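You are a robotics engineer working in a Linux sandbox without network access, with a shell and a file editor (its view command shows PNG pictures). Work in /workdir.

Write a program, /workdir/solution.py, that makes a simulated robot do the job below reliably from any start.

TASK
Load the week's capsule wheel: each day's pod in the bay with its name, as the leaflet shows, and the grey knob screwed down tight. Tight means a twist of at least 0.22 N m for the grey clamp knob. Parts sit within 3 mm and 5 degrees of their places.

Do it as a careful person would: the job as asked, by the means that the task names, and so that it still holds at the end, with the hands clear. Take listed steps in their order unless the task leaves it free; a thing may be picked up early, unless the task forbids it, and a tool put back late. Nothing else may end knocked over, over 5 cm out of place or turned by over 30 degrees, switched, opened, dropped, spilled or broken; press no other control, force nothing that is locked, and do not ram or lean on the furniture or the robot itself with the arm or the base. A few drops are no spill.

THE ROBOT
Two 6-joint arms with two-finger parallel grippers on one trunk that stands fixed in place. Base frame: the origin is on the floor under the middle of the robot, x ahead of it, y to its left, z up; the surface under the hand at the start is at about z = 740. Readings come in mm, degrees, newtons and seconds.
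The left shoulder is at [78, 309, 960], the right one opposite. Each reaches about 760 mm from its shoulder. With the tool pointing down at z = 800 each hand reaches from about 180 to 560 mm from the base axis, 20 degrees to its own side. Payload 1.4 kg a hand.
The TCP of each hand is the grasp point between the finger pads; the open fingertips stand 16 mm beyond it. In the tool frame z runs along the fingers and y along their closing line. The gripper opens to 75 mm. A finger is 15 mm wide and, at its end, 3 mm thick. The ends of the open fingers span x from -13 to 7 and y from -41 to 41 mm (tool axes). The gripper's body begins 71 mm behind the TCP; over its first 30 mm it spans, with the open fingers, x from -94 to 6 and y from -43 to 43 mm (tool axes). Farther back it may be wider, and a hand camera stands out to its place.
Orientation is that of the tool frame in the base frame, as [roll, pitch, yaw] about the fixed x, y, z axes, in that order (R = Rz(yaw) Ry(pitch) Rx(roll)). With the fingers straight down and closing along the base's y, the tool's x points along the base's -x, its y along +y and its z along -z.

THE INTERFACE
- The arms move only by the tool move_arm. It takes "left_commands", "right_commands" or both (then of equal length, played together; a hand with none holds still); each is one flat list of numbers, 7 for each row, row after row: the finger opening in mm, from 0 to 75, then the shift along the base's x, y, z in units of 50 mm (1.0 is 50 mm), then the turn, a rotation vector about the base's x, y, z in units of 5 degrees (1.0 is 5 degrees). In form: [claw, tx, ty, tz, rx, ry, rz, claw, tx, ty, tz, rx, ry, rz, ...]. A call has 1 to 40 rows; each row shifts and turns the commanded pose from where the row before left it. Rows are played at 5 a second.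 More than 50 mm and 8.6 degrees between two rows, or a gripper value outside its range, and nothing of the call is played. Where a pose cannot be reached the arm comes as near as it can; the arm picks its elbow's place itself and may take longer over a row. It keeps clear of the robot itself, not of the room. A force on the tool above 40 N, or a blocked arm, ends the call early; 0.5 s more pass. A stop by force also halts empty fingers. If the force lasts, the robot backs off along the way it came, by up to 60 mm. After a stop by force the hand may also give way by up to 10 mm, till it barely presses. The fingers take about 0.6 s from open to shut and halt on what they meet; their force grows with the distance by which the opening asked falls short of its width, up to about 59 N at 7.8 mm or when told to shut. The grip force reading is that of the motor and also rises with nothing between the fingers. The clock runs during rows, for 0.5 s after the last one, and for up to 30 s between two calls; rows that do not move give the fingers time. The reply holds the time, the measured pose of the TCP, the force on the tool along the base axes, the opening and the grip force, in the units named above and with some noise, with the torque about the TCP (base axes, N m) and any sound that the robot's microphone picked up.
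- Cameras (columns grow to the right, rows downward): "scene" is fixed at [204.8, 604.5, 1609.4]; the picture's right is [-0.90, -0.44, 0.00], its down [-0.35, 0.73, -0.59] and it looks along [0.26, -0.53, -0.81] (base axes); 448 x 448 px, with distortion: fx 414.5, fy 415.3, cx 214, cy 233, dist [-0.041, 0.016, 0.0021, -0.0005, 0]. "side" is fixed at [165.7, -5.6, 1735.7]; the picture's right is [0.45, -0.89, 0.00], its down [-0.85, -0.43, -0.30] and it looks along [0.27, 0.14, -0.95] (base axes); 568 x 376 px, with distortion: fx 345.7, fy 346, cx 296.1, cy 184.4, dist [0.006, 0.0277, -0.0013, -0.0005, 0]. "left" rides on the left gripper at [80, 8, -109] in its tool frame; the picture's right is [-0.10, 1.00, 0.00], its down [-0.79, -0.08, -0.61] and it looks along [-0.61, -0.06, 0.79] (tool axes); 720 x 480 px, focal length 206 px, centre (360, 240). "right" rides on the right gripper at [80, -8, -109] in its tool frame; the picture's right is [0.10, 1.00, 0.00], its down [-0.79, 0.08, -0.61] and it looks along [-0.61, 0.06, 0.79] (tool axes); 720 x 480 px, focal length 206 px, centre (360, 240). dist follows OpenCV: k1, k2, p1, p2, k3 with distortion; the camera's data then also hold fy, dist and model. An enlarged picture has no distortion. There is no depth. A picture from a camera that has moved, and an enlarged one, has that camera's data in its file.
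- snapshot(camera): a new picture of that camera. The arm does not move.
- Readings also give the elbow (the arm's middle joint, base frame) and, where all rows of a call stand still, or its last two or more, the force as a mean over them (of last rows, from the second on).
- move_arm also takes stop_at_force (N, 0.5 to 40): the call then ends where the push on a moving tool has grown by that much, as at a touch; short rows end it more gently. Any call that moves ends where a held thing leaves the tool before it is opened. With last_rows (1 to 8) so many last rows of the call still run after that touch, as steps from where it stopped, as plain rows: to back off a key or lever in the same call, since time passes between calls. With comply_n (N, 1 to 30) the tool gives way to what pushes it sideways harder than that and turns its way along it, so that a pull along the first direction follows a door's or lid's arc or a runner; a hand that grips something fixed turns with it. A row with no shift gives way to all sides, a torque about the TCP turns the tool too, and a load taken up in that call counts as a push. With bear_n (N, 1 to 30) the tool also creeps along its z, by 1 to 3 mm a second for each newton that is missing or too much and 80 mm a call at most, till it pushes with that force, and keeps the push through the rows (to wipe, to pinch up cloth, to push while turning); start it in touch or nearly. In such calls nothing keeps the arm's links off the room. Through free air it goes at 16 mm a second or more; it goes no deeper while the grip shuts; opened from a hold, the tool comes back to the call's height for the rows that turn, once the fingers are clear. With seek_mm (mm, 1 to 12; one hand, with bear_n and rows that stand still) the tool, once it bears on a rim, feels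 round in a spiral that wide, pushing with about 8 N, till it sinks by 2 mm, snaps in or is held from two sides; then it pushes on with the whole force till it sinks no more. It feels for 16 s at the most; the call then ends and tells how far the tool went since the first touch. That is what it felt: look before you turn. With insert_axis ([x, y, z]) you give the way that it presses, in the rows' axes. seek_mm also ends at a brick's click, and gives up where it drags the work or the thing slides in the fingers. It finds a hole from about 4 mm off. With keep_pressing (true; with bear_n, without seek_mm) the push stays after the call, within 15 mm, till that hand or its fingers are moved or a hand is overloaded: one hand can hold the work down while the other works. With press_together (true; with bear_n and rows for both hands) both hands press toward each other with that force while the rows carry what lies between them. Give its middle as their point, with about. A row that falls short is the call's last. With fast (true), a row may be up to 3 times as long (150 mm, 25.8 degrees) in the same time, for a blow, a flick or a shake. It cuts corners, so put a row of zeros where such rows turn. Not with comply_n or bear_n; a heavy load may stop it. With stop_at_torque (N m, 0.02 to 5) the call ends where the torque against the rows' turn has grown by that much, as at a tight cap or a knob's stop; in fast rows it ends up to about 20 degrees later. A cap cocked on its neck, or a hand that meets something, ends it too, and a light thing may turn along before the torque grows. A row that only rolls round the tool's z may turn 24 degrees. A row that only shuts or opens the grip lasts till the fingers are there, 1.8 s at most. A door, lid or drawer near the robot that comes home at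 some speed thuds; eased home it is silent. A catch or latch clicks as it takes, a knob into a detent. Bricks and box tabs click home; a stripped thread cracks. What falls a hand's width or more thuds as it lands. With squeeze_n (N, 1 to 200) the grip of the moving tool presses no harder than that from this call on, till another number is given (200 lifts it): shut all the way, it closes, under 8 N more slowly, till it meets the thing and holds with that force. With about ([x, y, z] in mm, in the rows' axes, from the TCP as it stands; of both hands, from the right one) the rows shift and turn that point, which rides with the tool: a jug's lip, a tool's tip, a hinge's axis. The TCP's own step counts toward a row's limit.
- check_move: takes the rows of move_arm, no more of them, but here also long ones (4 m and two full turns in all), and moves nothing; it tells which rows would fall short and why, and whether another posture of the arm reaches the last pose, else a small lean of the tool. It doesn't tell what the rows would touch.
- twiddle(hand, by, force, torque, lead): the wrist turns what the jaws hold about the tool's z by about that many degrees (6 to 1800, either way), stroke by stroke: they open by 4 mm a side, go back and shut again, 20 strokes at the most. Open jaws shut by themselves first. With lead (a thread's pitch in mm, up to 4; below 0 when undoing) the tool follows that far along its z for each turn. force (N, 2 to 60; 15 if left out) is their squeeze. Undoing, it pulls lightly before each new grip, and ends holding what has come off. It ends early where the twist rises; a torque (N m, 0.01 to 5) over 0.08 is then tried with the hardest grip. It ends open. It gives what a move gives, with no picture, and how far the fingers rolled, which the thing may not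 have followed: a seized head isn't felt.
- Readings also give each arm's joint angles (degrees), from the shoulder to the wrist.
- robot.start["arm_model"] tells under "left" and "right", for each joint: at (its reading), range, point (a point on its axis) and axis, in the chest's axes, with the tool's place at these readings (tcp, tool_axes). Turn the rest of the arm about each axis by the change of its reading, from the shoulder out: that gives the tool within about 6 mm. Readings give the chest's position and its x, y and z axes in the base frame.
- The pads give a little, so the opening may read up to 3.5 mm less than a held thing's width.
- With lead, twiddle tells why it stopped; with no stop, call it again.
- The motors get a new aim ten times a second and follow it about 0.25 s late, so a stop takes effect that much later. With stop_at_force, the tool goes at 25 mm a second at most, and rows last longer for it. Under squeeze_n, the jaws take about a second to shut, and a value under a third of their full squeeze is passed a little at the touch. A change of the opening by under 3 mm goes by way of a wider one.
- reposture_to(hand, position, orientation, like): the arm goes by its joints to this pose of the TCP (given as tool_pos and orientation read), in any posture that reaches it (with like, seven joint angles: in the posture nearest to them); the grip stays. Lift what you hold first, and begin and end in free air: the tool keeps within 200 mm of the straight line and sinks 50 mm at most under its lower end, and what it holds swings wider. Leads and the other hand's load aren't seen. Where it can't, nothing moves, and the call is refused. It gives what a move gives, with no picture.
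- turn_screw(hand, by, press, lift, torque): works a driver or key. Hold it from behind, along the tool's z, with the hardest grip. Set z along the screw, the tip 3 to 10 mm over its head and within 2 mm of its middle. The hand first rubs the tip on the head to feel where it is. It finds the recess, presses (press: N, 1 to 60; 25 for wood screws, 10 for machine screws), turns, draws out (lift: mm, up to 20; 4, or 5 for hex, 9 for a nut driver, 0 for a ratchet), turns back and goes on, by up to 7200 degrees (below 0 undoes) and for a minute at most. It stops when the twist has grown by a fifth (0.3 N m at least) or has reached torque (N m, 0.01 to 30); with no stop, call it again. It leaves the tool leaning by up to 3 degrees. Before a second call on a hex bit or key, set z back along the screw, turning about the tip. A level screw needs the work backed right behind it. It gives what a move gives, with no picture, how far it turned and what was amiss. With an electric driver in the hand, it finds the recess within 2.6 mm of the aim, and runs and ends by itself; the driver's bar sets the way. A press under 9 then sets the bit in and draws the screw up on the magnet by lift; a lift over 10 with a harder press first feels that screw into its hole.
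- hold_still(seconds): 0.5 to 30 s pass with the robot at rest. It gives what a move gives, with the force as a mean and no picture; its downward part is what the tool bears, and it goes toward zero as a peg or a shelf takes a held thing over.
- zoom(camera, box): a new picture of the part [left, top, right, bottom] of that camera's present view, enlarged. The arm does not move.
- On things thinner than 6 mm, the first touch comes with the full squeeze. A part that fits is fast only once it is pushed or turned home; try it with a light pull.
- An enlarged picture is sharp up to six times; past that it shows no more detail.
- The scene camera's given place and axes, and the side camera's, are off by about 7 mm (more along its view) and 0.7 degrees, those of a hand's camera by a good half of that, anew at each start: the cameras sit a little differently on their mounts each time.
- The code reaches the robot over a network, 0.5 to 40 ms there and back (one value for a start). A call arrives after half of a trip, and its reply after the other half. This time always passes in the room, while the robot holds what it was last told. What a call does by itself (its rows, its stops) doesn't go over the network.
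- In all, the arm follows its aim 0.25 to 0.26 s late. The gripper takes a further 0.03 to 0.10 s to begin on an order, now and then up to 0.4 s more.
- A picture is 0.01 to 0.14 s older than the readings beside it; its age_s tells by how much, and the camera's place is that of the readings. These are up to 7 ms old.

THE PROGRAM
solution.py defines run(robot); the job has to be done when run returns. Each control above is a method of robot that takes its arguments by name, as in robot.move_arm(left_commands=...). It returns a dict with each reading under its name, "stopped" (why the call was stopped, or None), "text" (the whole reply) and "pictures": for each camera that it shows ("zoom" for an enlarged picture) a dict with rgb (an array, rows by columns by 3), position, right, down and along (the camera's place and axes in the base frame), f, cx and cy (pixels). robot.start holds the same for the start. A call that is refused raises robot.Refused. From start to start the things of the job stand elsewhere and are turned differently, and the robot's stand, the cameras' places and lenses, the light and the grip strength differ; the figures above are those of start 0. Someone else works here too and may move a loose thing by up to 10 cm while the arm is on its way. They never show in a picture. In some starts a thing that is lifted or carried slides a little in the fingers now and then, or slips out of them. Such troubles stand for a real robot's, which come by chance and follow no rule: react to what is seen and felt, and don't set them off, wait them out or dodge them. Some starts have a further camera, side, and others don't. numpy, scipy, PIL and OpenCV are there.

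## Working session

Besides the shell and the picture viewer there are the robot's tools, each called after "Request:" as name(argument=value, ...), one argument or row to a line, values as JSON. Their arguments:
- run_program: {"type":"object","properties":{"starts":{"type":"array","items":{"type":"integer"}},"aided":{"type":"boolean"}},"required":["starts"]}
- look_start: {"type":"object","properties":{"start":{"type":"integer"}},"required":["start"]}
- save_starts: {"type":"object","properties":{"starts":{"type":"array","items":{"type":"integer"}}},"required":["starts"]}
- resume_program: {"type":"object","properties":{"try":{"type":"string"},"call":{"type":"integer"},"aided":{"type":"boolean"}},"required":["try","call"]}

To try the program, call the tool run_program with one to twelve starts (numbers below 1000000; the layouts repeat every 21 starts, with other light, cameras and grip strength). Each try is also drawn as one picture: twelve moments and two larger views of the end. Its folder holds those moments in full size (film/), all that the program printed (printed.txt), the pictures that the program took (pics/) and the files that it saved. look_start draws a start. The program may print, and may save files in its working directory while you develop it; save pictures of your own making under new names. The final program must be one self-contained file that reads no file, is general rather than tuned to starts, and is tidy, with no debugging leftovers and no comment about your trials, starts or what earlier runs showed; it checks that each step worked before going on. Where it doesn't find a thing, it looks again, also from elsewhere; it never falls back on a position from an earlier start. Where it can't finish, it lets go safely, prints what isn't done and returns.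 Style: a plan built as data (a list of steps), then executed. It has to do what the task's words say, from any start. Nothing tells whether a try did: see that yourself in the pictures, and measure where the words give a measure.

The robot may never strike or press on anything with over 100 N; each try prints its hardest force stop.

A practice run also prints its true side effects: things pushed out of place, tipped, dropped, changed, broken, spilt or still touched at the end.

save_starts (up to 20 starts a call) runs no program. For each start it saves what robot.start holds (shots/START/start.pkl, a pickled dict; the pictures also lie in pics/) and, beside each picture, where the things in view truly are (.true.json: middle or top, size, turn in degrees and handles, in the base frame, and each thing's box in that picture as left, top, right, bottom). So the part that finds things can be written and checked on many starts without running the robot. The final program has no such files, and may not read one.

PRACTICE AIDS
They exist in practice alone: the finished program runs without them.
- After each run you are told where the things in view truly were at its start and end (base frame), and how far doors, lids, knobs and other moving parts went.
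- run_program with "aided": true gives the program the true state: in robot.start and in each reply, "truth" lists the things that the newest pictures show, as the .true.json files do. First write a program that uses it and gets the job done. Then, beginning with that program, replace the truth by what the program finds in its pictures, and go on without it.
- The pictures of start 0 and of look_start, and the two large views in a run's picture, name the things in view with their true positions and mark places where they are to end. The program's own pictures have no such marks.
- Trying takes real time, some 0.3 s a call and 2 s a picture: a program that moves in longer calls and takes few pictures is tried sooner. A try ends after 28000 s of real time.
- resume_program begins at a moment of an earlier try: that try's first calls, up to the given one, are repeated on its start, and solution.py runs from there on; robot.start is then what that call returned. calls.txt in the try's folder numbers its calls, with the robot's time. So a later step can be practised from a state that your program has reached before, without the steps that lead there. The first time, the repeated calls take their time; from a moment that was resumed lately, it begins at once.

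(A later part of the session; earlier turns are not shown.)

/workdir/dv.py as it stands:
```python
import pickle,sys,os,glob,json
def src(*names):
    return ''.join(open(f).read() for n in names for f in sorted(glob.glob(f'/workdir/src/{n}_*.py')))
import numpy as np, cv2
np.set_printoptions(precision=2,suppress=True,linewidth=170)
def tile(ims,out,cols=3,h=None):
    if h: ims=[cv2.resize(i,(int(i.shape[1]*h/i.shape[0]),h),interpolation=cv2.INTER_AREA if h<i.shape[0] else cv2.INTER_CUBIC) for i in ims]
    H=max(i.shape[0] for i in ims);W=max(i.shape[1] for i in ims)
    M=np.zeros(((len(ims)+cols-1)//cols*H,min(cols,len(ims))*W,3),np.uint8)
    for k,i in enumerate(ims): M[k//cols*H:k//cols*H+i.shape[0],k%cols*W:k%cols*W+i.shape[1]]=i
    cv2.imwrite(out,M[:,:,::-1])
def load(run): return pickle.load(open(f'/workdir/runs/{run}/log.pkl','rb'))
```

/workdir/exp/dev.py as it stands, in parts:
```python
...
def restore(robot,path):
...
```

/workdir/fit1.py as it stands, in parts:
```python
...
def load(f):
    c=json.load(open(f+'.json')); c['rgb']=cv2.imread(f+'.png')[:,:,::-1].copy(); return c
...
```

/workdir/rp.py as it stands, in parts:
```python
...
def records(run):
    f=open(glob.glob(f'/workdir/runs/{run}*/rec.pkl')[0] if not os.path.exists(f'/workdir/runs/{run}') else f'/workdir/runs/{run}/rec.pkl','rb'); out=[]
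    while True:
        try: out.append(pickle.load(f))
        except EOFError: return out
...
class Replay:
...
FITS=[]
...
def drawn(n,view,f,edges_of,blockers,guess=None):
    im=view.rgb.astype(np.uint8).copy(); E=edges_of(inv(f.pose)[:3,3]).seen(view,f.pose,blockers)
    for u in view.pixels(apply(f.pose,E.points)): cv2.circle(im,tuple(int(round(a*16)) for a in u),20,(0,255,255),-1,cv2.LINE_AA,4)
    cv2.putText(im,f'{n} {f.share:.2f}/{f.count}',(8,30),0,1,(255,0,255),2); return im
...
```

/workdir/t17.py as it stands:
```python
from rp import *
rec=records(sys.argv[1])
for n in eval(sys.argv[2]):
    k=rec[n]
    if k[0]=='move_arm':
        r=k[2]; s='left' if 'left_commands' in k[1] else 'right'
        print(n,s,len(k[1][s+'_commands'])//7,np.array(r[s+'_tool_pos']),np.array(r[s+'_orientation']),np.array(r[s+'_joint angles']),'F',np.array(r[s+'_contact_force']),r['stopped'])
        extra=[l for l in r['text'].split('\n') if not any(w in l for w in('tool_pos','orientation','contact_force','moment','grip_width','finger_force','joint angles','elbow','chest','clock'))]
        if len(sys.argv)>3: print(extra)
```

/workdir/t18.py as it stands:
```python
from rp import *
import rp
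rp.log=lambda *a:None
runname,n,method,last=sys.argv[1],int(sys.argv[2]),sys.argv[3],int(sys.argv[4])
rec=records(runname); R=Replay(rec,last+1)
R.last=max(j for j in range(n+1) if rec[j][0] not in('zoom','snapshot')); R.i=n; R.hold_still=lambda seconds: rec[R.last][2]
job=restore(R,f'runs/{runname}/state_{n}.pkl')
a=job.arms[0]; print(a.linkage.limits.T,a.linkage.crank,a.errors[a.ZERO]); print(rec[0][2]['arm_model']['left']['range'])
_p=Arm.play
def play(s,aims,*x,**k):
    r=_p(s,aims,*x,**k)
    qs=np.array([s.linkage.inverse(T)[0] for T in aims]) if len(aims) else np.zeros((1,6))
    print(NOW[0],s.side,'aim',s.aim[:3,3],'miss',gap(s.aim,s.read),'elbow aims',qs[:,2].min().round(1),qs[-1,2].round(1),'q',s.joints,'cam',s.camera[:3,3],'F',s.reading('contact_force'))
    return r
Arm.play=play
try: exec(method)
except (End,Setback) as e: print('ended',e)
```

```bash
cd /workdir; python - <<'E'
from rp import *
import collections
keys=collections.Counter()
for d in sorted(glob.glob('runs/02[345]_*')):
    rec=records(d[5:])
    for n,(name,k,r) in enumerate(rec):
        for key in r:
            keys[key]+=1
            if 'reach' in key or 'near' in key:
                s='left' if 'left_commands' in k else 'right'
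                print(d[5:],n,len(k[s+'_commands'])//7,r[s+'_joint angles'],str(r[key])[:130])
print({k:v for k,v in keys.items() if v<3000})
E
```

```text
025_start13 253 40 [37.1, 61.4, 0.0, 62.9, 86.8, 56.6, -117.6] row 12 (row 12: joint 4, 6 at its end (1 is at the shoulder); short by 1.0 mm and 6.0 degrees)
025_start13 254 40 [75.7, 37.0, 0.0, 114.3, 26.7, 140.7, -32.0] row 18 (row 18: the arm would meet the robot's body; short by 4.0 mm and 6.0 degrees)
025_start13 255 10 [75.8, 37.0, 0.0, 114.3, 26.7, 140.7, -32.0] row 1 (row 1: the arm would meet the robot's body; short by 5.0 mm and 6.0 degrees)
025_start13 257 28 [75.9, 34.2, 0.0, 116.4, 27.4, 137.5, -38.5] row 3 (row 3: the arm would meet the robot's body; short by 5.0 mm and 7.0 degrees)
025_start6 278 16 [16.7, 64.5, 0.0, 30.7, 86.2, 102.9, 80.8] row 2 (row 2: joint 4 at its end (1 is at the shoulder); short by 11.0 mm and 2.0 degrees)
025_start6 289 21 [16.6, 64.7, 0.0, 31.8, 86.3, 102.6, 80.8] row 1 (row 1: joint 4 at its end (1 is at the shoulder); short by 15.0 mm and 3.0 degrees)
025_start6 292 40 [16.6, 65.4, 0.0, 29.4, 87.3, 102.6, 80.8] row 1 (row 1: joint 4 at its end (1 is at the shoulder); short by 7.0 mm and 1.0 degrees)
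025_start6 297 21 [35.9, 60.9, 0.0, 32.7, 89.2, 107.2, 97.5] row 3 (row 3: joint 4 at its end (1 is at the shoulder); short by 21.0 mm and 1.0 degrees)
025_start6 309 37 [35.9, 60.0, 0.0, 35.6, 87.2, 107.2, 97.8] row 1 (row 1: joint 4 at its end (1 is at the shoulder); short by 19.0 mm and 3.0 degrees)
025_start6 312 40 [35.9, 59.9, 0.0, 35.7, 87.2, 107.2, 98.8] row 1 (row 1: joint 4 at its end (1 is at the shoulder); short by 7.0 mm and 3.0 degrees)
025_start6 316 40 [35.9, 60.5, 0.0, 33.9, 88.3, 107.2, 99.3] row 1 (row 1: joint 4 at its end (1 is at the shoulder); short by 6.0 mm and 2.0 degrees)
025_start6 406 14 [-25.1, 54.8, 0.0, 65.8, 87.4, 83.2, -117.4] row 13 (row 13: joint 4, 6 at its end (1 is at the shoulder); short by 1.0 mm and 5.0 degrees)
025_start6 407 10 [-25.6, 55.9, 0.0, 69.5, 83.8, 82.4, -117.5] row 7 (row 7: joint 6 at its end (1 is at the shoulder); short by 6.0 mm and 1.0 degrees)
{'3.91 times; it has an f, cx and cy of its own': 6, 'arm_model': 17, 'left_mean force': 2036, 'right_mean force': 2036, '1.85 times; it has an f, cx and cy of its own': 62, '1.82 times; it has an f, cx and cy of its own': 44, '1.80 times; it has an f, cx and cy of its own': 26, '1.96 times; it has an f, cx and cy of its own': 19, '3.93 times; it has an f, cx and cy of its own': 7, '1.87 times; it has an f, cx and cy of its own': 29, '1.83 times; it has an f, cx and cy of its own': 41, '1.81 times; it has an f, cx and cy of its own': 37, '1.95 times; it has an f, cx and cy of its own': 21, '3.92 times; it has an f, cx and cy of its own': 3, '1.92 times; it has an f, cx and cy of its own': 21, '1.84 times; it has an f, cx and cy of its own': 62, '3.95 times; it has an f, cx and cy of its own': 10, '1.79 times; it has an f, cx and cy of its own': 29, '1.78 times; it has an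 f, cx and cy of its own': 37, '3.89 times; it has an f, cx and cy of its own': 8, '1.99 times; it has an f, cx and cy of its own': 23, '4.00 times; it has an f, cx and cy of its own': 9, '1.90 times; it has an f, cx and cy of its own': 32, '1.89 times; it has an f, cx and cy of its own': 22, '3.94 times; it has an f, cx and cy of its own': 8, '2.03 times; it has an f, cx and cy of its own': 9, '4.03 times; it has an f, cx and cy of its own': 5, '2.02 times; it has an f, cx and cy of its own': 10, '4.02 times; it has an f, cx and cy of its own': 9, "right joints allow a turn about the tool's z of": 1031, 'taken': 502, '4.61 times; it has an f, cx and cy of its own': 6, '2.84 times; it has an f, cx and cy of its own': 2, '2.42 times; it has an f, cx and cy of its own': 1, '2.22 times; it has an f, cx and cy of its own': 2, '4.88 times; it has an f, cx and cy of its own': 2, '3.08 times; it has an f, cx and cy of its own': 18, '2.57 times; it has an f, cx and cy of its own': 1, '2.31 times; it has an f, cx and cy of its own': 3, '5.41 times; it has an f, cx and cy of its own': 8, '5.58 times; it has an f, cx and cy of its own': 4, '6.00 times; it has an f, cx and cy of its own': 1070, '5.51 times; it has an f, cx and cy of its own': 10, '4.40 times; it has an f, cx and cy of its own': 6, '5.93 times; it has an f, cx and cy of its own': 4, '2.27 times; it has an f, cx and cy of its own': 6, '5.53 times; it has an f, cx and cy of its own': 4, '5.10 times; it has an f, cx and cy of its own': 7, '5.57 times; it has an f, cx and cy of its own': 9, '4.33 times; it has an f, cx and cy of its own': 8, '3.66 times; it has an f, cx and cy of its own': 11, '3.42 times; it has an f, cx and cy of its own': 10, '3.39 times; it has an f, cx and cy of its own': 6, '3.49 times; it has an f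, cx and cy of its own': 10, '2.76 times; it has an f, cx and cy of its own': 1, '3.34 times; it has an f, cx and cy of its own': 11, '5.40 times; it has an f, cx and cy of its own': 4, '5.43 times; it has an f, cx and cy of its own': 11, '4.42 times; it has an f, cx and cy of its own': 7, '4.41 times; it has an f, cx and cy of its own': 6, '3.72 times; it has an f, cx and cy of its own': 12, '3.09 times; it has an f, cx and cy of its own': 10, '3.07 times; it has an f, cx and cy of its own': 14, '2.90 times; it has an f, cx and cy of its own': 5, '1.66 times; it has an f, cx and cy of its own': 14, '1.62 times; it has an f, cx and cy of its own': 10, '1.61 times; it has an f, cx and cy of its own': 12, '1.77 times; it has an f, cx and cy of its own': 35, '2.92 times; it has an f, cx and cy of its own': 7, '3.61 times; it has an f, cx and cy of its own': 4, '3.00 times; it has an f, cx and cy of its own': 7, '1.64 times; it has an f, cx and cy of its own': 9, '1.60 times; it has an f, cx and cy of its own': 6, '1.59 times; it has an f, cx and cy of its own': 3, '5.46 times; it has an f, cx and cy of its own': 13, '5.59 times; it has an f, cx and cy of its own': 2, '4.34 times; it has an f, cx and cy of its own': 8, '2.40 times; it has an f, cx and cy of its own': 5, '3.32 times; it has an f, cx and cy of its own': 19, '3.67 times; it has an f, cx and cy of its own': 11, '3.12 times; it has an f, cx and cy of its own': 11, '3.11 times; it has an f, cx and cy of its own': 8, '5.37 times; it has an f, cx and cy of its own': 9, '5.52 times; it has an f, cx and cy of its own': 10, '4.26 times; it has an f, cx and cy of its own': 6, '4.36 times; it has an f, cx and cy of its own': 8, '4.52 times; it has an f, cx and cy of its own': 4, '1.73 times; it has an f, cx and cy of its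 own': 28, '3.10 times; it has an f, cx and cy of its own': 8, '3.05 times; it has an f, cx and cy of its own': 16, '5.39 times; it has an f, cx and cy of its own': 17, '4.73 times; it has an f, cx and cy of its own': 3, '5.54 times; it has an f, cx and cy of its own': 9, '4.29 times; it has an f, cx and cy of its own': 6, '4.39 times; it has an f, cx and cy of its own': 5, '3.33 times; it has an f, cx and cy of its own': 14, '3.23 times; it has an f, cx and cy of its own': 14, '3.37 times; it has an f, cx and cy of its own': 13, '1.72 times; it has an f, cx and cy of its own': 24, '1.91 times; it has an f, cx and cy of its own': 30, '5.48 times; it has an f, cx and cy of its own': 6, '4.28 times; it has an f, cx and cy of its own': 7, '4.31 times; it has an f, cx and cy of its own': 4, '4.54 times; it has an f, cx and cy of its own': 8, '3.45 times; it has an f, cx and cy of its own': 13, '1.70 times; it has an f, cx and cy of its own': 18, '1.68 times; it has an f, cx and cy of its own': 15, '5.49 times; it has an f, cx and cy of its own': 7, '4.30 times; it has an f, cx and cy of its own': 3, '4.35 times; it has an f, cx and cy of its own': 5, '4.56 times; it has an f, cx and cy of its own': 7, '1.69 times; it has an f, cx and cy of its own': 14, '3.15 times; it has an f, cx and cy of its own': 13, '1.65 times; it has an f, cx and cy of its own': 18, '1.58 times; it has an f, cx and cy of its own': 3, '5.42 times; it has an f, cx and cy of its own': 9, '2.93 times; it has an f, cx and cy of its own': 5, '5.44 times; it has an f, cx and cy of its own': 11, '3.48 times; it has an f, cx and cy of its own': 14, '3.98 times; it has an f, cx and cy of its own': 6, '4.24 times; it has an f, cx and cy of its own': 7, '2.78 times; it has an f, cx and cy of its own': 2, '3.74 times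; it has an f, cx and cy of its own': 9, '2.82 times; it has an f, cx and cy of its own': 2, '2.96 times; it has an f, cx and cy of its own': 7, '4.23 times; it has an f, cx and cy of its own': 4, '4.37 times; it has an f, cx and cy of its own': 5, '2.75 times; it has an f, cx and cy of its own': 2, '3.38 times; it has an f, cx and cy of its own': 10, '3.14 times; it has an f, cx and cy of its own': 12, '3.16 times; it has an f, cx and cy of its own': 13, '3.17 times; it has an f, cx and cy of its own': 12, '1.74 times; it has an f, cx and cy of its own': 24, '1.93 times; it has an f, cx and cy of its own': 20, '3.71 times; it has an f, cx and cy of its own': 11, '4.49 times; it has an f, cx and cy of its own': 5, '4.46 times; it has an f, cx and cy of its own': 8, '4.43 times; it has an f, cx and cy of its own': 5, '2.91 times; it has an f, cx and cy of its own': 3, '3.55 times; it has an f, cx and cy of its own': 9, '1.86 times; it has an f, cx and cy of its own': 28, '2.25 times; it has an f, cx and cy of its own': 2, '2.52 times; it has an f, cx and cy of its own': 4, '3.29 times; it has an f, cx and cy of its own': 20, '3.76 times; it has an f, cx and cy of its own': 6, '3.65 times; it has an f, cx and cy of its own': 8, '5.33 times; it has an f, cx and cy of its own': 9, '4.60 times; it has an f, cx and cy of its own': 5, '3.24 times; it has an f, cx and cy of its own': 6, '3.25 times; it has an f, cx and cy of its own': 16, '1.76 times; it has an f, cx and cy of its own': 27, '1.75 times; it has an f, cx and cy of its own': 27, 'stopped in row 19 (left hand)': 1, '3.06 times; it has an f, cx and cy of its own': 16, '3.03 times; it has an f, cx and cy of its own': 5, '5.62 times; it has an f, cx and cy of its own': 3, '3.01 times; it has an f, cx and cy of its own':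 4, '2.53 times; it has an f, cx and cy of its own': 3, '2.34 times; it has an f, cx and cy of its own': 3, '3.28 times; it has an f, cx and cy of its own': 15, '2.69 times; it has an f, cx and cy of its own': 3, '2.36 times; it has an f, cx and cy of its own': 4, '2.18 times; it has an f, cx and cy of its own': 2, '3.86 times; it has an f, cx and cy of its own': 4, '3.02 times; it has an f, cx and cy of its own': 6, '1.67 times; it has an f, cx and cy of its own': 14, '5.98 times; it has an f, cx and cy of its own': 2, '5.34 times; it has an f, cx and cy of its own': 4, '3.80 times; it has an f, cx and cy of its own': 5, '4.63 times; it has an f, cx and cy of its own': 6, '5.79 times; it has an f, cx and cy of its own': 1, '2.29 times; it has an f, cx and cy of its own': 4, '3.63 times; it has an f, cx and cy of its own': 5, '3.26 times; it has an f, cx and cy of its own': 16, '1.71 times; it has an f, cx and cy of its own': 18, '3.88 times; it has an f, cx and cy of its own': 8, '5.84 times; it has an f, cx and cy of its own': 2, '4.12 times; it has an f, cx and cy of its own': 4, '3.54 times; it has an f, cx and cy of its own': 10, '3.73 times; it has an f, cx and cy of its own': 4, '1.94 times; it has an f, cx and cy of its own': 10, '4.22 times; it has an f, cx and cy of its own': 2, '1.98 times; it has an f, cx and cy of its own': 12, '2.01 times; it has an f, cx and cy of its own': 11, '2.33 times; it has an f, cx and cy of its own': 5, '4.57 times; it has an f, cx and cy of its own': 9, '1.63 times; it has an f, cx and cy of its own': 10, '3.90 times; it has an f, cx and cy of its own': 5, '3.27 times; it has an f, cx and cy of its own': 15, '5.81 times; it has an f, cx and cy of its own': 2, '2.70 times; it has an f, cx and cy of its own': 2, '3.83 times; it has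 an f, cx and cy of its own': 7, '2.04 times; it has an f, cx and cy of its own': 12, '4.32 times; it has an f, cx and cy of its own': 5, '4.13 times; it has an f, cx and cy of its own': 5, '4.58 times; it has an f, cx and cy of its own': 3, '4.67 times; it has an f, cx and cy of its own': 6, '3.59 times; it has an f, cx and cy of its own': 10, '3.64 times; it has an f, cx and cy of its own': 7, '3.56 times; it has an f, cx and cy of its own': 5, '3.53 times; it has an f, cx and cy of its own': 6, '2.39 times; it has an f, cx and cy of its own': 3, '2.65 times; it has an f, cx and cy of its own': 1, '3.77 times; it has an f, cx and cy of its own': 7, '3.87 times; it has an f, cx and cy of its own': 5, '2.26 times; it has an f, cx and cy of its own': 1, '2.05 times; it has an f, cx and cy of its own': 9, '2.08 times; it has an f, cx and cy of its own': 3, '2.16 times; it has an f, cx and cy of its own': 1, '3.97 times; it has an f, cx and cy of its own': 7, '4.01 times; it has an f, cx and cy of its own': 7, '1.97 times; it has an f, cx and cy of its own': 20, '3.96 times; it has an f, cx and cy of its own': 13, '4.05 times; it has an f, cx and cy of its own': 5, '3.99 times; it has an f, cx and cy of its own': 5, '5.90 times; it has an f, cx and cy of its own': 2, '2.50 times; it has an f, cx and cy of its own': 3, '2.24 times; it has an f, cx and cy of its own': 3, '3.50 times; it has an f, cx and cy of its own': 8, '2.95 times; it has an f, cx and cy of its own': 6, '2.98 times; it has an f, cx and cy of its own': 4, '5.69 times; it has an f, cx and cy of its own': 6, '3.85 times; it has an f, cx and cy of its own': 2, '3.31 times; it has an f, cx and cy of its own': 19, '5.45 times; it has an f, cx and cy of its own': 6, '3.20 times; it has an f, cx and cy of its own':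 10, '4.07 times; it has an f, cx and cy of its own': 1, '4.38 times; it has an f, cx and cy of its own': 3, '5.25 times; it has an f, cx and cy of its own': 3, '5.26 times; it has an f, cx and cy of its own': 8, '2.58 times; it has an f, cx and cy of its own': 2, '2.23 times; it has an f, cx and cy of its own': 3, '5.65 times; it has an f, cx and cy of its own': 4, '5.91 times; it has an f, cx and cy of its own': 2, '5.56 times; it has an f, cx and cy of its own': 5, '3.78 times; it has an f, cx and cy of its own': 5, '2.87 times; it has an f, cx and cy of its own': 4, '5.64 times; it has an f, cx and cy of its own': 1, '2.85 times; it has an f, cx and cy of its own': 4, '3.60 times; it has an f, cx and cy of its own': 5, '3.13 times; it has an f, cx and cy of its own': 5, '5.63 times; it has an f, cx and cy of its own': 3, '3.62 times; it has an f, cx and cy of its own': 8, '5.60 times; it has an f, cx and cy of its own': 3, '4.85 times; it has an f, cx and cy of its own': 7, '2.38 times; it has an f, cx and cy of its own': 3, '5.18 times; it has an f, cx and cy of its own': 2, '2.37 times; it has an f, cx and cy of its own': 2, '1.88 times; it has an f, cx and cy of its own': 18, '4.27 times; it has an f, cx and cy of its own': 3, '4.70 times; it has an f, cx and cy of its own': 1, '5.74 times; it has an f, cx and cy of its own': 10, '3.70 times; it has an f, cx and cy of its own': 8, '3.68 times; it has an f, cx and cy of its own': 4, '2.00 times; it has an f, cx and cy of its own': 9, '3.69 times; it has an f, cx and cy of its own': 9, '2.68 times; it has an f, cx and cy of its own': 2, '4.04 times; it has an f, cx and cy of its own': 4, '5.12 times; it has an f, cx and cy of its own': 4, '5.50 times; it has an f, cx and cy of its own': 2, '2.97 times; it has an f,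 cx and cy of its own': 4, '2.94 times; it has an f, cx and cy of its own': 3, '3.41 times; it has an f, cx and cy of its own': 5, '2.56 times; it has an f, cx and cy of its own': 6, '3.04 times; it has an f, cx and cy of its own': 11, '4.89 times; it has an f, cx and cy of its own': 3, '5.83 times; it has an f, cx and cy of its own': 3, '3.79 times; it has an f, cx and cy of its own': 6, '2.43 times; it has an f, cx and cy of its own': 3, '3.47 times; it has an f, cx and cy of its own': 6, '3.51 times; it has an f, cx and cy of its own': 6, '2.12 times; it has an f, cx and cy of its own': 2, '3.30 times; it has an f, cx and cy of its own': 17, '5.47 times; it has an f, cx and cy of its own': 9, '2.73 times; it has an f, cx and cy of its own': 3, '2.46 times; it has an f, cx and cy of its own': 2, '5.96 times; it has an f, cx and cy of its own': 6, '3.81 times; it has an f, cx and cy of its own': 4, '3.52 times; it has an f, cx and cy of its own': 8, '3.22 times; it has an f, cx and cy of its own': 10, '4.06 times; it has an f, cx and cy of its own': 3, '2.99 times; it has an f, cx and cy of its own': 5, '4.79 times; it has an f, cx and cy of its own': 2, '4.82 times; it has an f, cx and cy of its own': 6, '4.81 times; it has an f, cx and cy of its own': 3, '4.51 times; it has an f, cx and cy of its own': 5, '5.55 times; it has an f, cx and cy of its own': 5, '4.62 times; it has an f, cx and cy of its own': 9, '4.15 times; it has an f, cx and cy of its own': 2, '4.19 times; it has an f, cx and cy of its own': 3, '4.16 times; it has an f, cx and cy of its own': 4, '2.41 times; it has an f, cx and cy of its own': 1, '2.80 times; it has an f, cx and cy of its own': 2, '2.17 times; it has an f, cx and cy of its own': 5, '3.58 times; it has an f, cx and cy of its own': 6, '2.10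 times; it has an f, cx and cy of its own': 3, '2.15 times; it has an f, cx and cy of its own': 1, '5.15 times; it has an f, cx and cy of its own': 5, '2.35 times; it has an f, cx and cy of its own': 3, '4.86 times; it has an f, cx and cy of its own': 7, '5.85 times; it has an f, cx and cy of its own': 2, '5.04 times; it has an f, cx and cy of its own': 2, '4.87 times; it has an f, cx and cy of its own': 8, '5.95 times; it has an f, cx and cy of its own': 3, '4.97 times; it has an f, cx and cy of its own': 5, '2.79 times; it has an f, cx and cy of its own': 1, '5.29 times; it has an f, cx and cy of its own': 9, '5.02 times; it has an f, cx and cy of its own': 6, '3.36 times; it has an f, cx and cy of its own': 13, '5.05 times; it has an f, cx and cy of its own': 2, '4.25 times; it has an f, cx and cy of its own': 5, '5.87 times; it has an f, cx and cy of its own': 2, '5.31 times; it has an f, cx and cy of its own': 2, '4.91 times; it has an f, cx and cy of its own': 7, '2.32 times; it has an f, cx and cy of its own': 2, '3.21 times; it has an f, cx and cy of its own': 9, '3.18 times; it has an f, cx and cy of its own': 17, '4.98 times; it has an f, cx and cy of its own': 6, '2.83 times; it has an f, cx and cy of its own': 4, '4.47 times; it has an f, cx and cy of its own': 5, '4.95 times; it has an f, cx and cy of its own': 6, '4.69 times; it has an f, cx and cy of its own': 3, '4.96 times; it has an f, cx and cy of its own': 8, '5.86 times; it has an f, cx and cy of its own': 3, '3.82 times; it has an f, cx and cy of its own': 5, '5.94 times; it has an f, cx and cy of its own': 2, '5.35 times; it has an f, cx and cy of its own': 7, '4.99 times; it has an f, cx and cy of its own': 6, '5.99 times; it has an f, cx and cy of its own': 3, '4.50 times; it has an f, cx and cy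 of its own': 6, '5.89 times; it has an f, cx and cy of its own': 3, '4.44 times; it has an f, cx and cy of its own': 1, '2.14 times; it has an f, cx and cy of its own': 3, '2.06 times; it has an f, cx and cy of its own': 8, '2.11 times; it has an f, cx and cy of its own': 2, '4.90 times; it has an f, cx and cy of its own': 10, '2.62 times; it has an f, cx and cy of its own': 5, '2.45 times; it has an f, cx and cy of its own': 2, '4.59 times; it has an f, cx and cy of its own': 5, '2.30 times; it has an f, cx and cy of its own': 5, '3.35 times; it has an f, cx and cy of its own': 13, '2.21 times; it has an f, cx and cy of its own': 6, '5.77 times; it has an f, cx and cy of its own': 2, '5.30 times; it has an f, cx and cy of its own': 3, '3.75 times; it has an f, cx and cy of its own': 10, '5.67 times; it has an f, cx and cy of its own': 4, '5.11 times; it has an f, cx and cy of its own': 8, '4.75 times; it has an f, cx and cy of its own': 8, '3.19 times; it has an f, cx and cy of its own': 14, '5.00 times; it has an f, cx and cy of its own': 5, '5.70 times; it has an f, cx and cy of its own': 3, '5.16 times; it has an f, cx and cy of its own': 6, '5.03 times; it has an f, cx and cy of its own': 3, '4.80 times; it has an f, cx and cy of its own': 5, '5.01 times; it has an f, cx and cy of its own': 3, '4.77 times; it has an f, cx and cy of its own': 2, '5.08 times; it has an f, cx and cy of its own': 1, '4.74 times; it has an f, cx and cy of its own': 3, '4.45 times; it has an f, cx and cy of its own': 4, '3.57 times; it has an f, cx and cy of its own': 9, '2.07 times; it has an f, cx and cy of its own': 6, '3.43 times; it has an f, cx and cy of its own': 3, '5.13 times; it has an f, cx and cy of its own': 3, '4.72 times; it has an f, cx and cy of its own': 2, '1.29 times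; it has an f, cx and cy of its own': 1, '4.83 times; it has an f, cx and cy of its own': 4, '5.14 times; it has an f, cx and cy of its own': 1, '4.94 times; it has an f, cx and cy of its own': 6, '5.24 times; it has an f, cx and cy of its own': 2, '5.17 times; it has an f, cx and cy of its own': 7, '5.72 times; it has an f, cx and cy of its own': 7, '4.10 times; it has an f, cx and cy of its own': 3, '2.88 times; it has an f, cx and cy of its own': 2, '5.19 times; it has an f, cx and cy of its own': 2, '5.06 times; it has an f, cx and cy of its own': 3, '2.89 times; it has an f, cx and cy of its own': 3, '5.71 times; it has an f, cx and cy of its own': 4, '5.21 times; it has an f, cx and cy of its own': 4, '4.84 times; it has an f, cx and cy of its own': 5, '4.68 times; it has an f, cx and cy of its own': 6, '1.05 times; it has an f, cx and cy of its own': 2, '2.49 times; it has an f, cx and cy of its own': 2, '4.21 times; it has an f, cx and cy of its own': 3, '2.86 times; it has an f, cx and cy of its own': 2, '4.48 times; it has an f, cx and cy of its own': 6, '4.66 times; it has an f, cx and cy of its own': 3, '5.32 times; it has an f, cx and cy of its own': 7, '2.44 times; it has an f, cx and cy of its own': 2, '4.65 times; it has an f, cx and cy of its own': 1, '3.46 times; it has an f, cx and cy of its own': 9, '4.18 times; it has an f, cx and cy of its own': 2, '4.64 times; it has an f, cx and cy of its own': 5, '5.38 times; it has an f, cx and cy of its own': 2, '2.48 times; it has an f, cx and cy of its own': 4, '2.09 times; it has an f, cx and cy of its own': 4, '3.44 times; it has an f, cx and cy of its own': 4, '2.59 times; it has an f, cx and cy of its own': 2, '5.23 times; it has an f, cx and cy of its own': 4, '4.92 times; it has an f, cx and cy of its own':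 5, '5.78 times; it has an f, cx and cy of its own': 3, '5.20 times; it has an f, cx and cy of its own': 7, '3.40 times; it has an f, cx and cy of its own': 5, '5.28 times; it has an f, cx and cy of its own': 5, '4.93 times; it has an f, cx and cy of its own': 3, '5.07 times; it has an f, cx and cy of its own': 1, '5.22 times; it has an f, cx and cy of its own': 6, '5.36 times; it has an f, cx and cy of its own': 5, '4.20 times; it has an f, cx and cy of its own': 3, '4.53 times; it has an f, cx and cy of its own': 1, '4.78 times; it has an f, cx and cy of its own': 4, '2.13 times; it has an f, cx and cy of its own': 1, '1.21 times; it has an f, cx and cy of its own': 1, 'left hand out of reach, approached as far as the arm can': 13, '2.67 times; it has an f, cx and cy of its own': 1, '3.84 times; it has an f, cx and cy of its own': 2, '2.55 times; it has an f, cx and cy of its own': 1, '1.56 times; it has an f, cx and cy of its own': 2, '1.57 times; it has an f, cx and cy of its own': 3, '1.00 times; it has an f, cx and cy of its own': 5, '2.61 times; it has an f, cx and cy of its own': 1, '2.28 times; it has an f, cx and cy of its own': 1, '2.54 times; it has an f, cx and cy of its own': 2, 'stopped in row 3 (left hand)': 1, '1.54 times; it has an f, cx and cy of its own': 2, '1.55 times; it has an f, cx and cy of its own': 2, '5.66 times; it has an f, cx and cy of its own': 2, '5.68 times; it has an f, cx and cy of its own': 4, '5.73 times; it has an f, cx and cy of its own': 3, '2.51 times; it has an f, cx and cy of its own': 3, '2.64 times; it has an f, cx and cy of its own': 2, '5.76 times; it has an f, cx and cy of its own': 4, '5.75 times; it has an f, cx and cy of its own': 2, '4.76 times; it has an f, cx and cy of its own': 3, '5.80 times; it has an f, cx and cy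 of its own': 2, '2.63 times; it has an f, cx and cy of its own': 2, '2.66 times; it has an f, cx and cy of its own': 2, '2.81 times; it has an f, cx and cy of its own': 1, '2.74 times; it has an f, cx and cy of its own': 1, '2.60 times; it has an f, cx and cy of its own': 1, '4.17 times; it has an f, cx and cy of its own': 1, '4.71 times; it has an f, cx and cy of its own': 1, '5.82 times; it has an f, cx and cy of its own': 1, '5.88 times; it has an f, cx and cy of its own': 1, '4.55 times; it has an f, cx and cy of its own': 2}
```

```bash
cd /workdir; python t18.py 025_start6 246 'job.fit_in(job.scene.held.part.goals[1],8,1.2);job.release(4)' 277 2>&1 | tail -22 | cut -c1-190; grep "> fit_in" runs/025_start6/log.txt; python t17.py 025_start6 'range(247,258)' | cut -c1-150
```

```text
[[-110.   -88.    23.8  -88.   -88.  -118. ]
 [ 110.   118.   175.    88.    88.   118. ]] 13.76368427681497 [ 0.4 -0.3 -0.7 -2.6  2.4  1.7]
[[-148.0, 173.0], [-88.0, 118.0], [0.0, 0.0], [2.0, 175.0], [-88.0, 88.0], [2.0, 178.0], [-118.0, 118.0]]
247 left aim [548.2 136.3 831.6] miss [ 1.9 -2.3  5.9  0.1 -0.5 -0.1] elbow aims 31.1 31.1 q [-17.9  69.2  27.7  82.  -12.5 -84.3] cam [  -5.2 -110.6  176. ] F [ 1.1 -1.4  0.5]
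250 left aim [549.9 133.  831.4] miss [-5.7  2.4 -6.1  0.6  1.7 -0.3] elbow aims 17.8 17.8 q [-18.7  75.2  18.6  88.2 -14.7 -85.4] cam [ -12.2 -114.9  160.1] F [ 5.4 -1.6 -3.1]
251 left aim [551.3 135.6 809.2] miss [ 1.7 -0.5  7.9  0.1 -0.7  0.2] elbow aims 17.9 31.4 q [-18.1  70.2  30.5  78.5 -13.6 -84.7] cam [  -6.8 -112.1  153.1] F [-15.2   5.4  -1.6]
253 left aim [554.5 131.  832.1] miss [ 2.5 -0.1  5.3 -0.3 -0.9 -0.1] elbow aims 15.0 15.0 q [-18.8  74.3  17.6  86.4 -14.7 -85.4] cam [ -13.1 -114.7  166.3] F [-3.2  1.   2.3]
254 left aim [557.3 133.2 801.4] miss [18.6 -5.4 32.8 -1.5 -5.8 -0.2] elbow aims 13.8 13.8 q [-18.1  76.6  13.8  83.5 -13.5 -84.2] cam [  -0.3 -113.6  164.7] F [-2.9  0.8  7.5]
256 left aim [547.2 133.5 835.2] miss [-3.5  1.2 -5.3  0.3  1.3 -0.1] elbow aims 13.9 28.3 q [-18.8  70.7  26.6  84.  -14.6 -85.7] cam [ -14.7 -115.   154.5] F [11.8 -4.4  0. ]
257 left aim [540.5 138.6 792.1] miss [ 4.3 -0.6 12.5 -0.1 -0.9 -0. ] elbow aims 28.3 34.6 q [-18.   71.2  31.5  79.  -13.4 -84.5] cam [ -11.8 -110.   131.5] F [ 1.8 -1.6  2.7]
259 left aim [546.5 132.8 835.1] miss [ 5.9  0.7  7.7 -0.5 -1.1 -0. ] elbow aims 26.0 32.1 q [-18.7  67.8  29.3  81.  -14.8 -85.6] cam [  -6.2 -115.5  175.4] F [-6.6  2.8 -1.7]
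260 left aim [542.2 137.1 792.6] miss [ 2.6 -0.5 11.6  0.4 -0.6 -0.2] elbow aims 32.1 37.8 q [-18.4  69.6  34.5  76.8 -14.1 -84.7] cam [ -10.3 -112.1  138.5] F [-2.4  1.3  3. ]
262 left aim [549.6 131.8 838.1] miss [ 2.6  1.2  1.  -0.1  0.  -0.1] elbow aims 29.2 31.9 q [-18.6  68.5  28.7  81.1 -14.5 -85.6] cam [  -6.5 -115.5  172.7] F [-3.8  1.5 -0.5]
263 left aim [545.2 136.2 795.7] miss [ 0.8  0.4  8.3  0.3  0.1 -0. ] elbow aims 31.9 38.1 q [-18.1  69.5  34.9  76.3 -13.4 -84.7] cam [  -8.8 -111.1  141. ] F [ 1.4 -0.4  1.2]
265 left aim [551.5 131.  840.3] miss [ 2.1  0.3  1.1 -0.2  0.4  0. ] elbow aims 28.8 31.6 q [-18.8  69.8  25.7  82.8 -14.5 -85.8] cam [  -5.7 -117.   175. ] F [10.1 -3.1  0.3]
266 left aim [547.5 135.4 798.9] miss [-2.6 -0.3  5.3  0.5  0.5 -0.1] elbow aims 31.6 38.0 q [-18.4  68.6  36.5  75.3 -13.6 -84.7] cam [ -11.1 -112.5  141. ] F [-7.9  2.7  0.4]
268 left aim [557.2 130.8 845.8] miss [0.8 1.2 1.2 0.1 0.3 0. ] elbow aims 28.6 28.6 q [-18.6  69.5  25.1  82.5 -14.8 -85.7] cam [  -3.5 -116.6  179.6] F [-4.6  1.8 -0.9]
269 left aim [551.5 135.8 803.9] miss [-1.9 -0.2 -2.7  0.5  0.5  0.1] elbow aims 28.6 36.6 q [-18.2  69.2  36.   74.4 -13.6 -84.8] cam [  -7.5 -112.2  137.9] F [-10.3   3.6  -2.5]
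271 left aim [551.3 135.8 800. ] miss [-2.2  0.   1.1  0.5  0.4  0.1] elbow aims 37.2 37.2 q [-18.2  68.9  36.7  74.1 -13.6 -84.8] cam [  -8.3 -111.9  137.4] F [-6.   1.2  0.2]
273 left aim [550.1 136.  784.9] miss [-1.2 -0.3 10.2  0.4  0.5 -0.2] elbow aims 37.5 39.1 q [-18.2  70.1  35.7  74.3 -13.6 -84.5] cam [  -8.1 -111.9  131.9] F [ 2.2 -0.6  3.3]
275 left aim [550.1 136.  784.9] miss [ 1.3 -0.3  7.7  0.1  0.2 -0.2] elbow aims 0.0 0.0 q [-18.   70.6  35.3  73.8 -13.3 -84.4] cam [  -5.9 -111.9  130.1] F [-2.5  0.5  1.7]
276 left aim [550.6 136.9 832. ] miss [ 8.9 -3.3 12.3 -0.4 -2.4  0.1] elbow aims 24.3 24.3 q [-18.   73.7  17.2  86.4 -13.4 -84.4] cam [  -2.2 -112.9  179.3] F [-0.1 -0.7  1.3]
[46 61s] > fit_in [-52.   0.  28.] h180.0 t0.0 8.00
[85 104s] > fit_in [-32.4  40.7  28. ] h128.6 t0.0 8.00
[147 173s] > fit_in [11.6 50.7 28. ] h77.1 t0.0 8.00
[209 242s] > fit_in [46.9 22.6 28. ] h25.7 t0.0 8.00
[246 286s] > fit_in [ 46.4 -22.3  29. ] h-25.7 t3.0 8.00
247 left 27 [550.1 134.  837.5] [ 179.8   12.5 -113.5] [ 17.9  69.2   0.   27.8  81.9 102.4  84.3] F [ 1.1 -1.4  0.5] None
250 left 1 [544.2 135.4 825.3] [ 176.7   14.5 -114. ] [ 18.8  75.5   0.   18.   88.6 104.7  85.5] F [ 5.4 -1.6 -3.1] None
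251 left 8 [553.  135.1 817.1] [ 179.6   13.6 -113.3] [ 18.1  70.3   0.   30.4  78.5 103.6  84.8] F [-15.2   5.4  -1.6] None
253 left 4 [557.  130.9 837.4] [-179.4   14.8 -113.1] [ 18.8  74.9   0.   16.4  87.  104.7  85.4] F [-3.2  1.   2.3] None
254 left 9 [575.9 127.8 834.2] [-175.2   14.  -112.6] [ 18.1  76.3   0.   14.4  83.2 103.5  84.2] F [-2.9  0.8  7.5] None
256 left 7 [543.7 134.7 829.9] [ 177.6   14.5 -113.6] [ 18.8  70.8   0.   26.4  84.  104.6  85.7] F [11.8 -4.4  0. ] None
257 left 10 [544.8 138.  804.6] [ 177.1   13.2 -114. ] [ 18.   71.1   0.   31.5  78.9 103.4  84.6] F [ 1.8 -1.6  2.7] None
```

```bash
cd /workdir; python - <<'E'
from rp import *
for d in sorted(glob.glob('runs/02[45]_*')):
    rec=records(d[5:]); st=pickle.load(open(sorted(glob.glob(d+'/state_*'),key=lambda f:int(f.split('_')[-1][:-4]))[-1],'rb'))
    for a in st['arms']:
        q=np.array([r[a['side']+'_joint angles'] for n,k,r in rec if n=='move_arm']); z=a['errors'][6:12]
        if q[:,4].max()>84 or np.abs(q[:,6]).max()>113: print(d[5:],a['side'],'pitch max',q[:,4].max(),'zero',z[3].round(1),'roll',q[:,6].min(),q[:,6].max(),'zero',z[5].round(1))
E
awk -F'[][ ]' '$2>=246 && $2<=275' runs/025_start13/log.txt | grep -v "check_bays\|measure" | cut -c1-170
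```

```text
025_start0 left pitch max 90.7 zero -2.5 roll -81.2 108.8 zero -1.1
025_start12 left pitch max 87.4 zero -3.2 roll -102.8 94.0 zero -1.4
025_start12 right pitch max 84.9 zero -4.8 roll -100.4 98.7 zero -2.9
025_start13 left pitch max 86.8 zero -1.6 roll -117.6 99.7 zero -0.5
025_start6 left pitch max 89.2 zero -2.6 roll -117.5 109.0 zero 1.6
[246 287s]    approach miss [-0.2  0.8 -1.3 -0.1  0.1 -0.2]
[250 290s]    next_transfer True -> <left Fri w40 slant41 room50 [-165.  -90.    2.] h180.0 t0.0> 
[250 290s] > stand [-165.  -90.    2.] h180.0 t0.0
[251 294s]    trim [-5.   3.9 -4.   0.3  0.3 -0.3]
[251 294s]    travel left [-164.8  -79.9   44.4] h90.0 t138.8 -> None 
[255 303s] > release 9.00
[257 305s] > survey Fri
[258 311s]    trim [ 20.8  -9.6 -25.1   0.3  -2.1  -7.2]
[258 311s]    travel left [-178.4  192.8  288. ] h-179.8 t153.0 -> None 
[259 314s]    trim [-0.2 -1.2  1.1 -0.1  0.4 -0. ]
[259 314s]    travel right [-188.  -194.5  288. ] h178.3 t153.0 -> None 
[260 314s]    learn left fit0.98/311 [-0.3  0.6 -0.4 -0.1  0.1  0.1]
[261 314s]    learn right fit0.98/330 [-0.6  0.  -0.2 -0.1  0.1 -0. ]
[267 314s]    search [left,right] [Fri,Sat,Sun,cla] -> None 
[267 314s]    next_transfer True -> <right Fri w28 slant0 room22 [  25. -240.   20.] h0.0 t90.0> 
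[267 314s] > pick <right Fri w28 slant0 room22 [  25. -240.   20.] h0.0 t90.0>
[268 334s]    trim [ 12.5  -7.2 -17.4  -0.5  -1.4  -5.6]
[268 334s]    travel left [-208.9  327.5  268. ] h-179.8 t160.0 -> None 
[269 337s]    trim [2.5 0.8 1.1 0.5 0.  0.1]
[269 337s]    travel right [-200.1  -24.4   65.7] h-127.2 t176.9 -> None 
[270 337s]    learn right fit0.95/199 [-4.2  4.9  2.2  0.9  0.4  0.7]
[273 340s]    approach miss [-0.8 -0.2 -0.7 -0.   0.2 -0.2]
```

```bash
cd /workdir; awk -F'[][ ]' '$2>=228 && $2<=268' runs/025_start13/log.txt | grep -v "check_bays\|trim" | cut -c1-170; python t17.py 025_start13 'range(248,259)' | cut -c1-150; grep -A3 friday shots/13/pics/000_scene.true.json | python -c "
import sys,json
for t in json.load(sys.stdin)['things']: print(t['name'],t['centre'],t['yaw'],t['tilt'])"
```

```text
[228 268s]    travel left [-178.4  192.8  288. ] h-179.8 t153.0 -> None 
[229 271s]    travel right [-188.  -194.5  288. ] h178.3 t153.0 -> None 
[230 271s]    learn left fit0.98/346 [-0.6  1.4 -0.5  0.1  0.1  0.1]
[231 271s]    learn right fit0.98/329 [-0.2 -0.   0.  -0.1  0.  -0. ]
[234 271s]    measure right Fri [166.2 -26.   10. ] -> [166.2 -21.1  12.1] h-130.0 t2.0 fit0.93/109 
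[235 271s]    measure left Sat [-42.9 337.2  10. ] -> [-50.4 331.6  10.5] h33.4 t13.6 fit0.98/122 
[236 271s]    measure right Sun [-104.3 -272.    10. ] -> [-108.3 -268.6   17.2] h179.2 t0.6 fit0.97/115 
[237 271s]    measure left cla [138.6 279.9   0. ] -> [139.2 280.9  -1.7] h-0.0 t0.4 fit0.91/144 
[237 271s]    search [left,right] [Fri,Sat,Sun,cla] -> None 
[237 271s]    next_transfer True -> <left Fri w40 slant40 room50 [-165.  -90.    2.] h180.0 t0.0> 
[237 271s] > pick <left Fri w40 slant40 room50 [-165.  -90.    2.] h180.0 t0.0>
[238 276s]    travel right [-228.9 -558.5  268. ] h178.3 t160.0 -> None 
[239 280s]    travel left [153.2 -16.5  68.8] h138.9 t141.4 -> None 
[240 280s]    learn left fit0.98/119 [ 0.1 -1.4 -0.6  0.2  0.5 -0.6]
[241 280s]    measure left Fri -> [164.4 -22.6  12.7] h-131.8 t0.6 fit1.00/113 [ 2.  -0.1 -2.  -2.3 -0.7 -1.8] 
[243 284s]    approach miss [-1.2 -1.3 -3.8  0.3  0.3 -0.4]
[244 284s]    measure left Fri -> [165.4 -21.9  13.6] h-132.0 t0.2 fit1.00/113 [ 0.9  0.7  0.9  0.2  0.3 -0.2] 
[246 287s]    approach miss [-0.2  0.8 -1.3 -0.1  0.1 -0.2]
[247 287s]    measure left Fri -> [165.2 -20.3  13. ] h-131.7 t0.1 fit1.00/113 [-0.2  1.7 -0.6  0.3  0.4  0.2] 
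[250 290s]    measure left Fri -> [163.9 -18.9  48.6] h-131.8 t1.0 fit1.00/76 [-0.7  1.2  0.5  0.6  0.7 -0.1] 
[250 290s]    next_transfer True -> <left Fri w40 slant41 room50 [-165.  -90.    2.] h180.0 t0.0> 
[250 290s] > stand [-165.  -90.    2.] h180.0 t0.0
[251 294s]    travel left [-164.8  -79.9   44.4] h90.0 t138.8 -> None 
[252 294s]    measure left Fri -> [-173.   -79.2   23.3] h-7.9 t24.8 fit0.76/74 [ -3.    6.9  -4.7 -13.4 -35.2 170. ] 
[255 303s] > release 9.00
[257 305s] > survey Fri
[258 311s]    travel left [-178.4  192.8  288. ] h-179.8 t153.0 -> None 
[259 314s]    travel right [-188.  -194.5  288. ] h178.3 t153.0 -> None 
[260 314s]    learn left fit0.98/311 [-0.3  0.6 -0.4 -0.1  0.1  0.1]
[261 314s]    learn right fit0.98/330 [-0.6  0.  -0.2 -0.1  0.1 -0. ]
[264 314s]    measure right Fri [-203.8  -28.5   10. ] -> [-198.7  -19.1    4.9] h-162.7 t91.8 fit0.99/91 
[265 314s]    measure left Sat [-42.6 336.4  10. ] -> [-50.2 331.7  10.2] h33.4 t13.6 fit0.94/118 
[266 314s]    measure right Sun [-104.2 -271.6   10. ] -> [-108.3 -268.6   17.3] h179.2 t0.6 fit0.97/115 
[267 314s]    measure left cla [138.6 279.9   0. ] -> [139.1 280.8  -2. ] h-0.0 t0.3 fit0.92/144 
[267 314s]    search [left,right] [Fri,Sat,Sun,cla] -> None 
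[267 314s]    next_transfer True -> <right Fri w28 slant0 room22 [  25. -240.   20.] h0.0 t90.0> 
[267 314s] > pick <right Fri w28 slant0 room22 [  25. -240.   20.] h0.0 t90.0>
[268 334s]    travel left [-208.9  327.5  268. ] h-179.8 t160.0 -> None 
248 left 1 [660.   93.9 775.3] [179.9  39.3 137.8] [ 16.2  75.6   0.   36.   32.   74.  -20.7] F [-2.5 -0.1  0.7] None
249 left 5 [659.2  94.6 810.7] [-179.8   38.8  138. ] [ 16.1  74.7   0.   29.5  40.   74.  -20.7] F [-0.8  0.2 -0.2] None
251 left 17 [331.9  32.6 789.8] [-178.3   39.8   90.5] [ 35.2  25.9   0.  124.9   4.7  57.5 -47.7] F [-1.3  0.5  0.8] None
253 left 40 [330.9  21.1 787.1] [-161.5   41.1   41.9] [  37.1   61.4    0.    62.9   86.8   56.6 -117.6] F [-3.   2.5 -0.2] None
254 left 40 [277.6  27.8 822.4] [133.2 -22.4  83. ] [ 75.7  37.    0.  114.3  26.7 140.7 -32. ] F [-0.3  3.6 -0.5] None
255 left 10 [277.1  27.4 822.3] [133.1 -22.3  83. ] [ 75.8  37.    0.  114.3  26.7 140.7 -32. ] F [0.8 2.3 1.5] None
256 left 1 [277.3  26.8 822.4] [133.1 -22.3  83. ] [ 75.8  37.    0.  114.2  26.7 140.7 -32. ] F [0.1 2.5 0.9] None
257 left 28 [273.1  31.4 827.3] [138.4 -25.6  76.3] [ 75.9  34.2   0.  116.4  27.4 137.5 -38.5] F [ 0.5 -1.9 -0.7] None
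258 left 27 [ 344.8  293.7 1011.6] [178.5  27.  172.1] [  1.4 -12.3   0.  109.7  55.6  88.6  -5.8] F [-1.4 -0.7 -0.5] None
red monday pod [352.0, -67.0, 754.0] -26.0 0
orange tuesday pod [615.0, 278.0, 766.0] -84.0 0
yellow wednesday pod [581.0, -234.0, 754.0] 169.0 0
green thursday pod [406.0, 284.0, 766.0] -123.0 0
blue friday pod [664.0, 88.0, 766.0] -42.0 0
purple saturday pod [450.0, 442.0, 762.0] 125.0 14
pink sunday pod [394.0, -160.0, 766.0] -91.0 0
grey clamp knob [637.0, 391.0, 763.0] 169.0 0
pod wheel [500.0, 110.0, 780.0] -90.0 0
dark work board [550.0, 110.0, 749.0] -90.0 0
```

```bash
cd /workdir; cat > t20.py <<'E'
from rp import *
import rp
# all fits of given calls, drawn
runname,n,method=sys.argv[1],int(sys.argv[2]),sys.argv[3]; ns=eval(sys.argv[4])
rec=records(runname); R=Replay(rec,max(ns)+1)
R.last=max(j for j in range(n+1) if rec[j][0] not in('zoom','snapshot')); R.i=n; R.hold_still=lambda seconds: rec[R.last][2]
job=restore(R,f'runs/{runname}/state_{n}.pkl')
rp.log=lambda *a:None
keep=[]
_f=rp.fit_edges
def fe(*x):
    f=_f(*x); e=rp.FITS[-1]
    if e[0] in ns and sum(k[0]==e[0] for k in keep)<int(sys.argv[6]): keep.append(e)
    return f
rp.fit_edges=fe
try: exec(method)
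except (End,Setback) as e: print('ended',e)
tile([drawn(*e) for e in keep],'v/a.png',int(sys.argv[5]),360)
E
ls runs/025_start13/state_2*; python t20.py 025_start13 227 'job.seat(job.scene.pods[4])' '[247,250,252]' 3 4
```

```text
runs/025_start13/state_20.pkl
runs/025_start13/state_211.pkl
runs/025_start13/state_227.pkl
ended 
```

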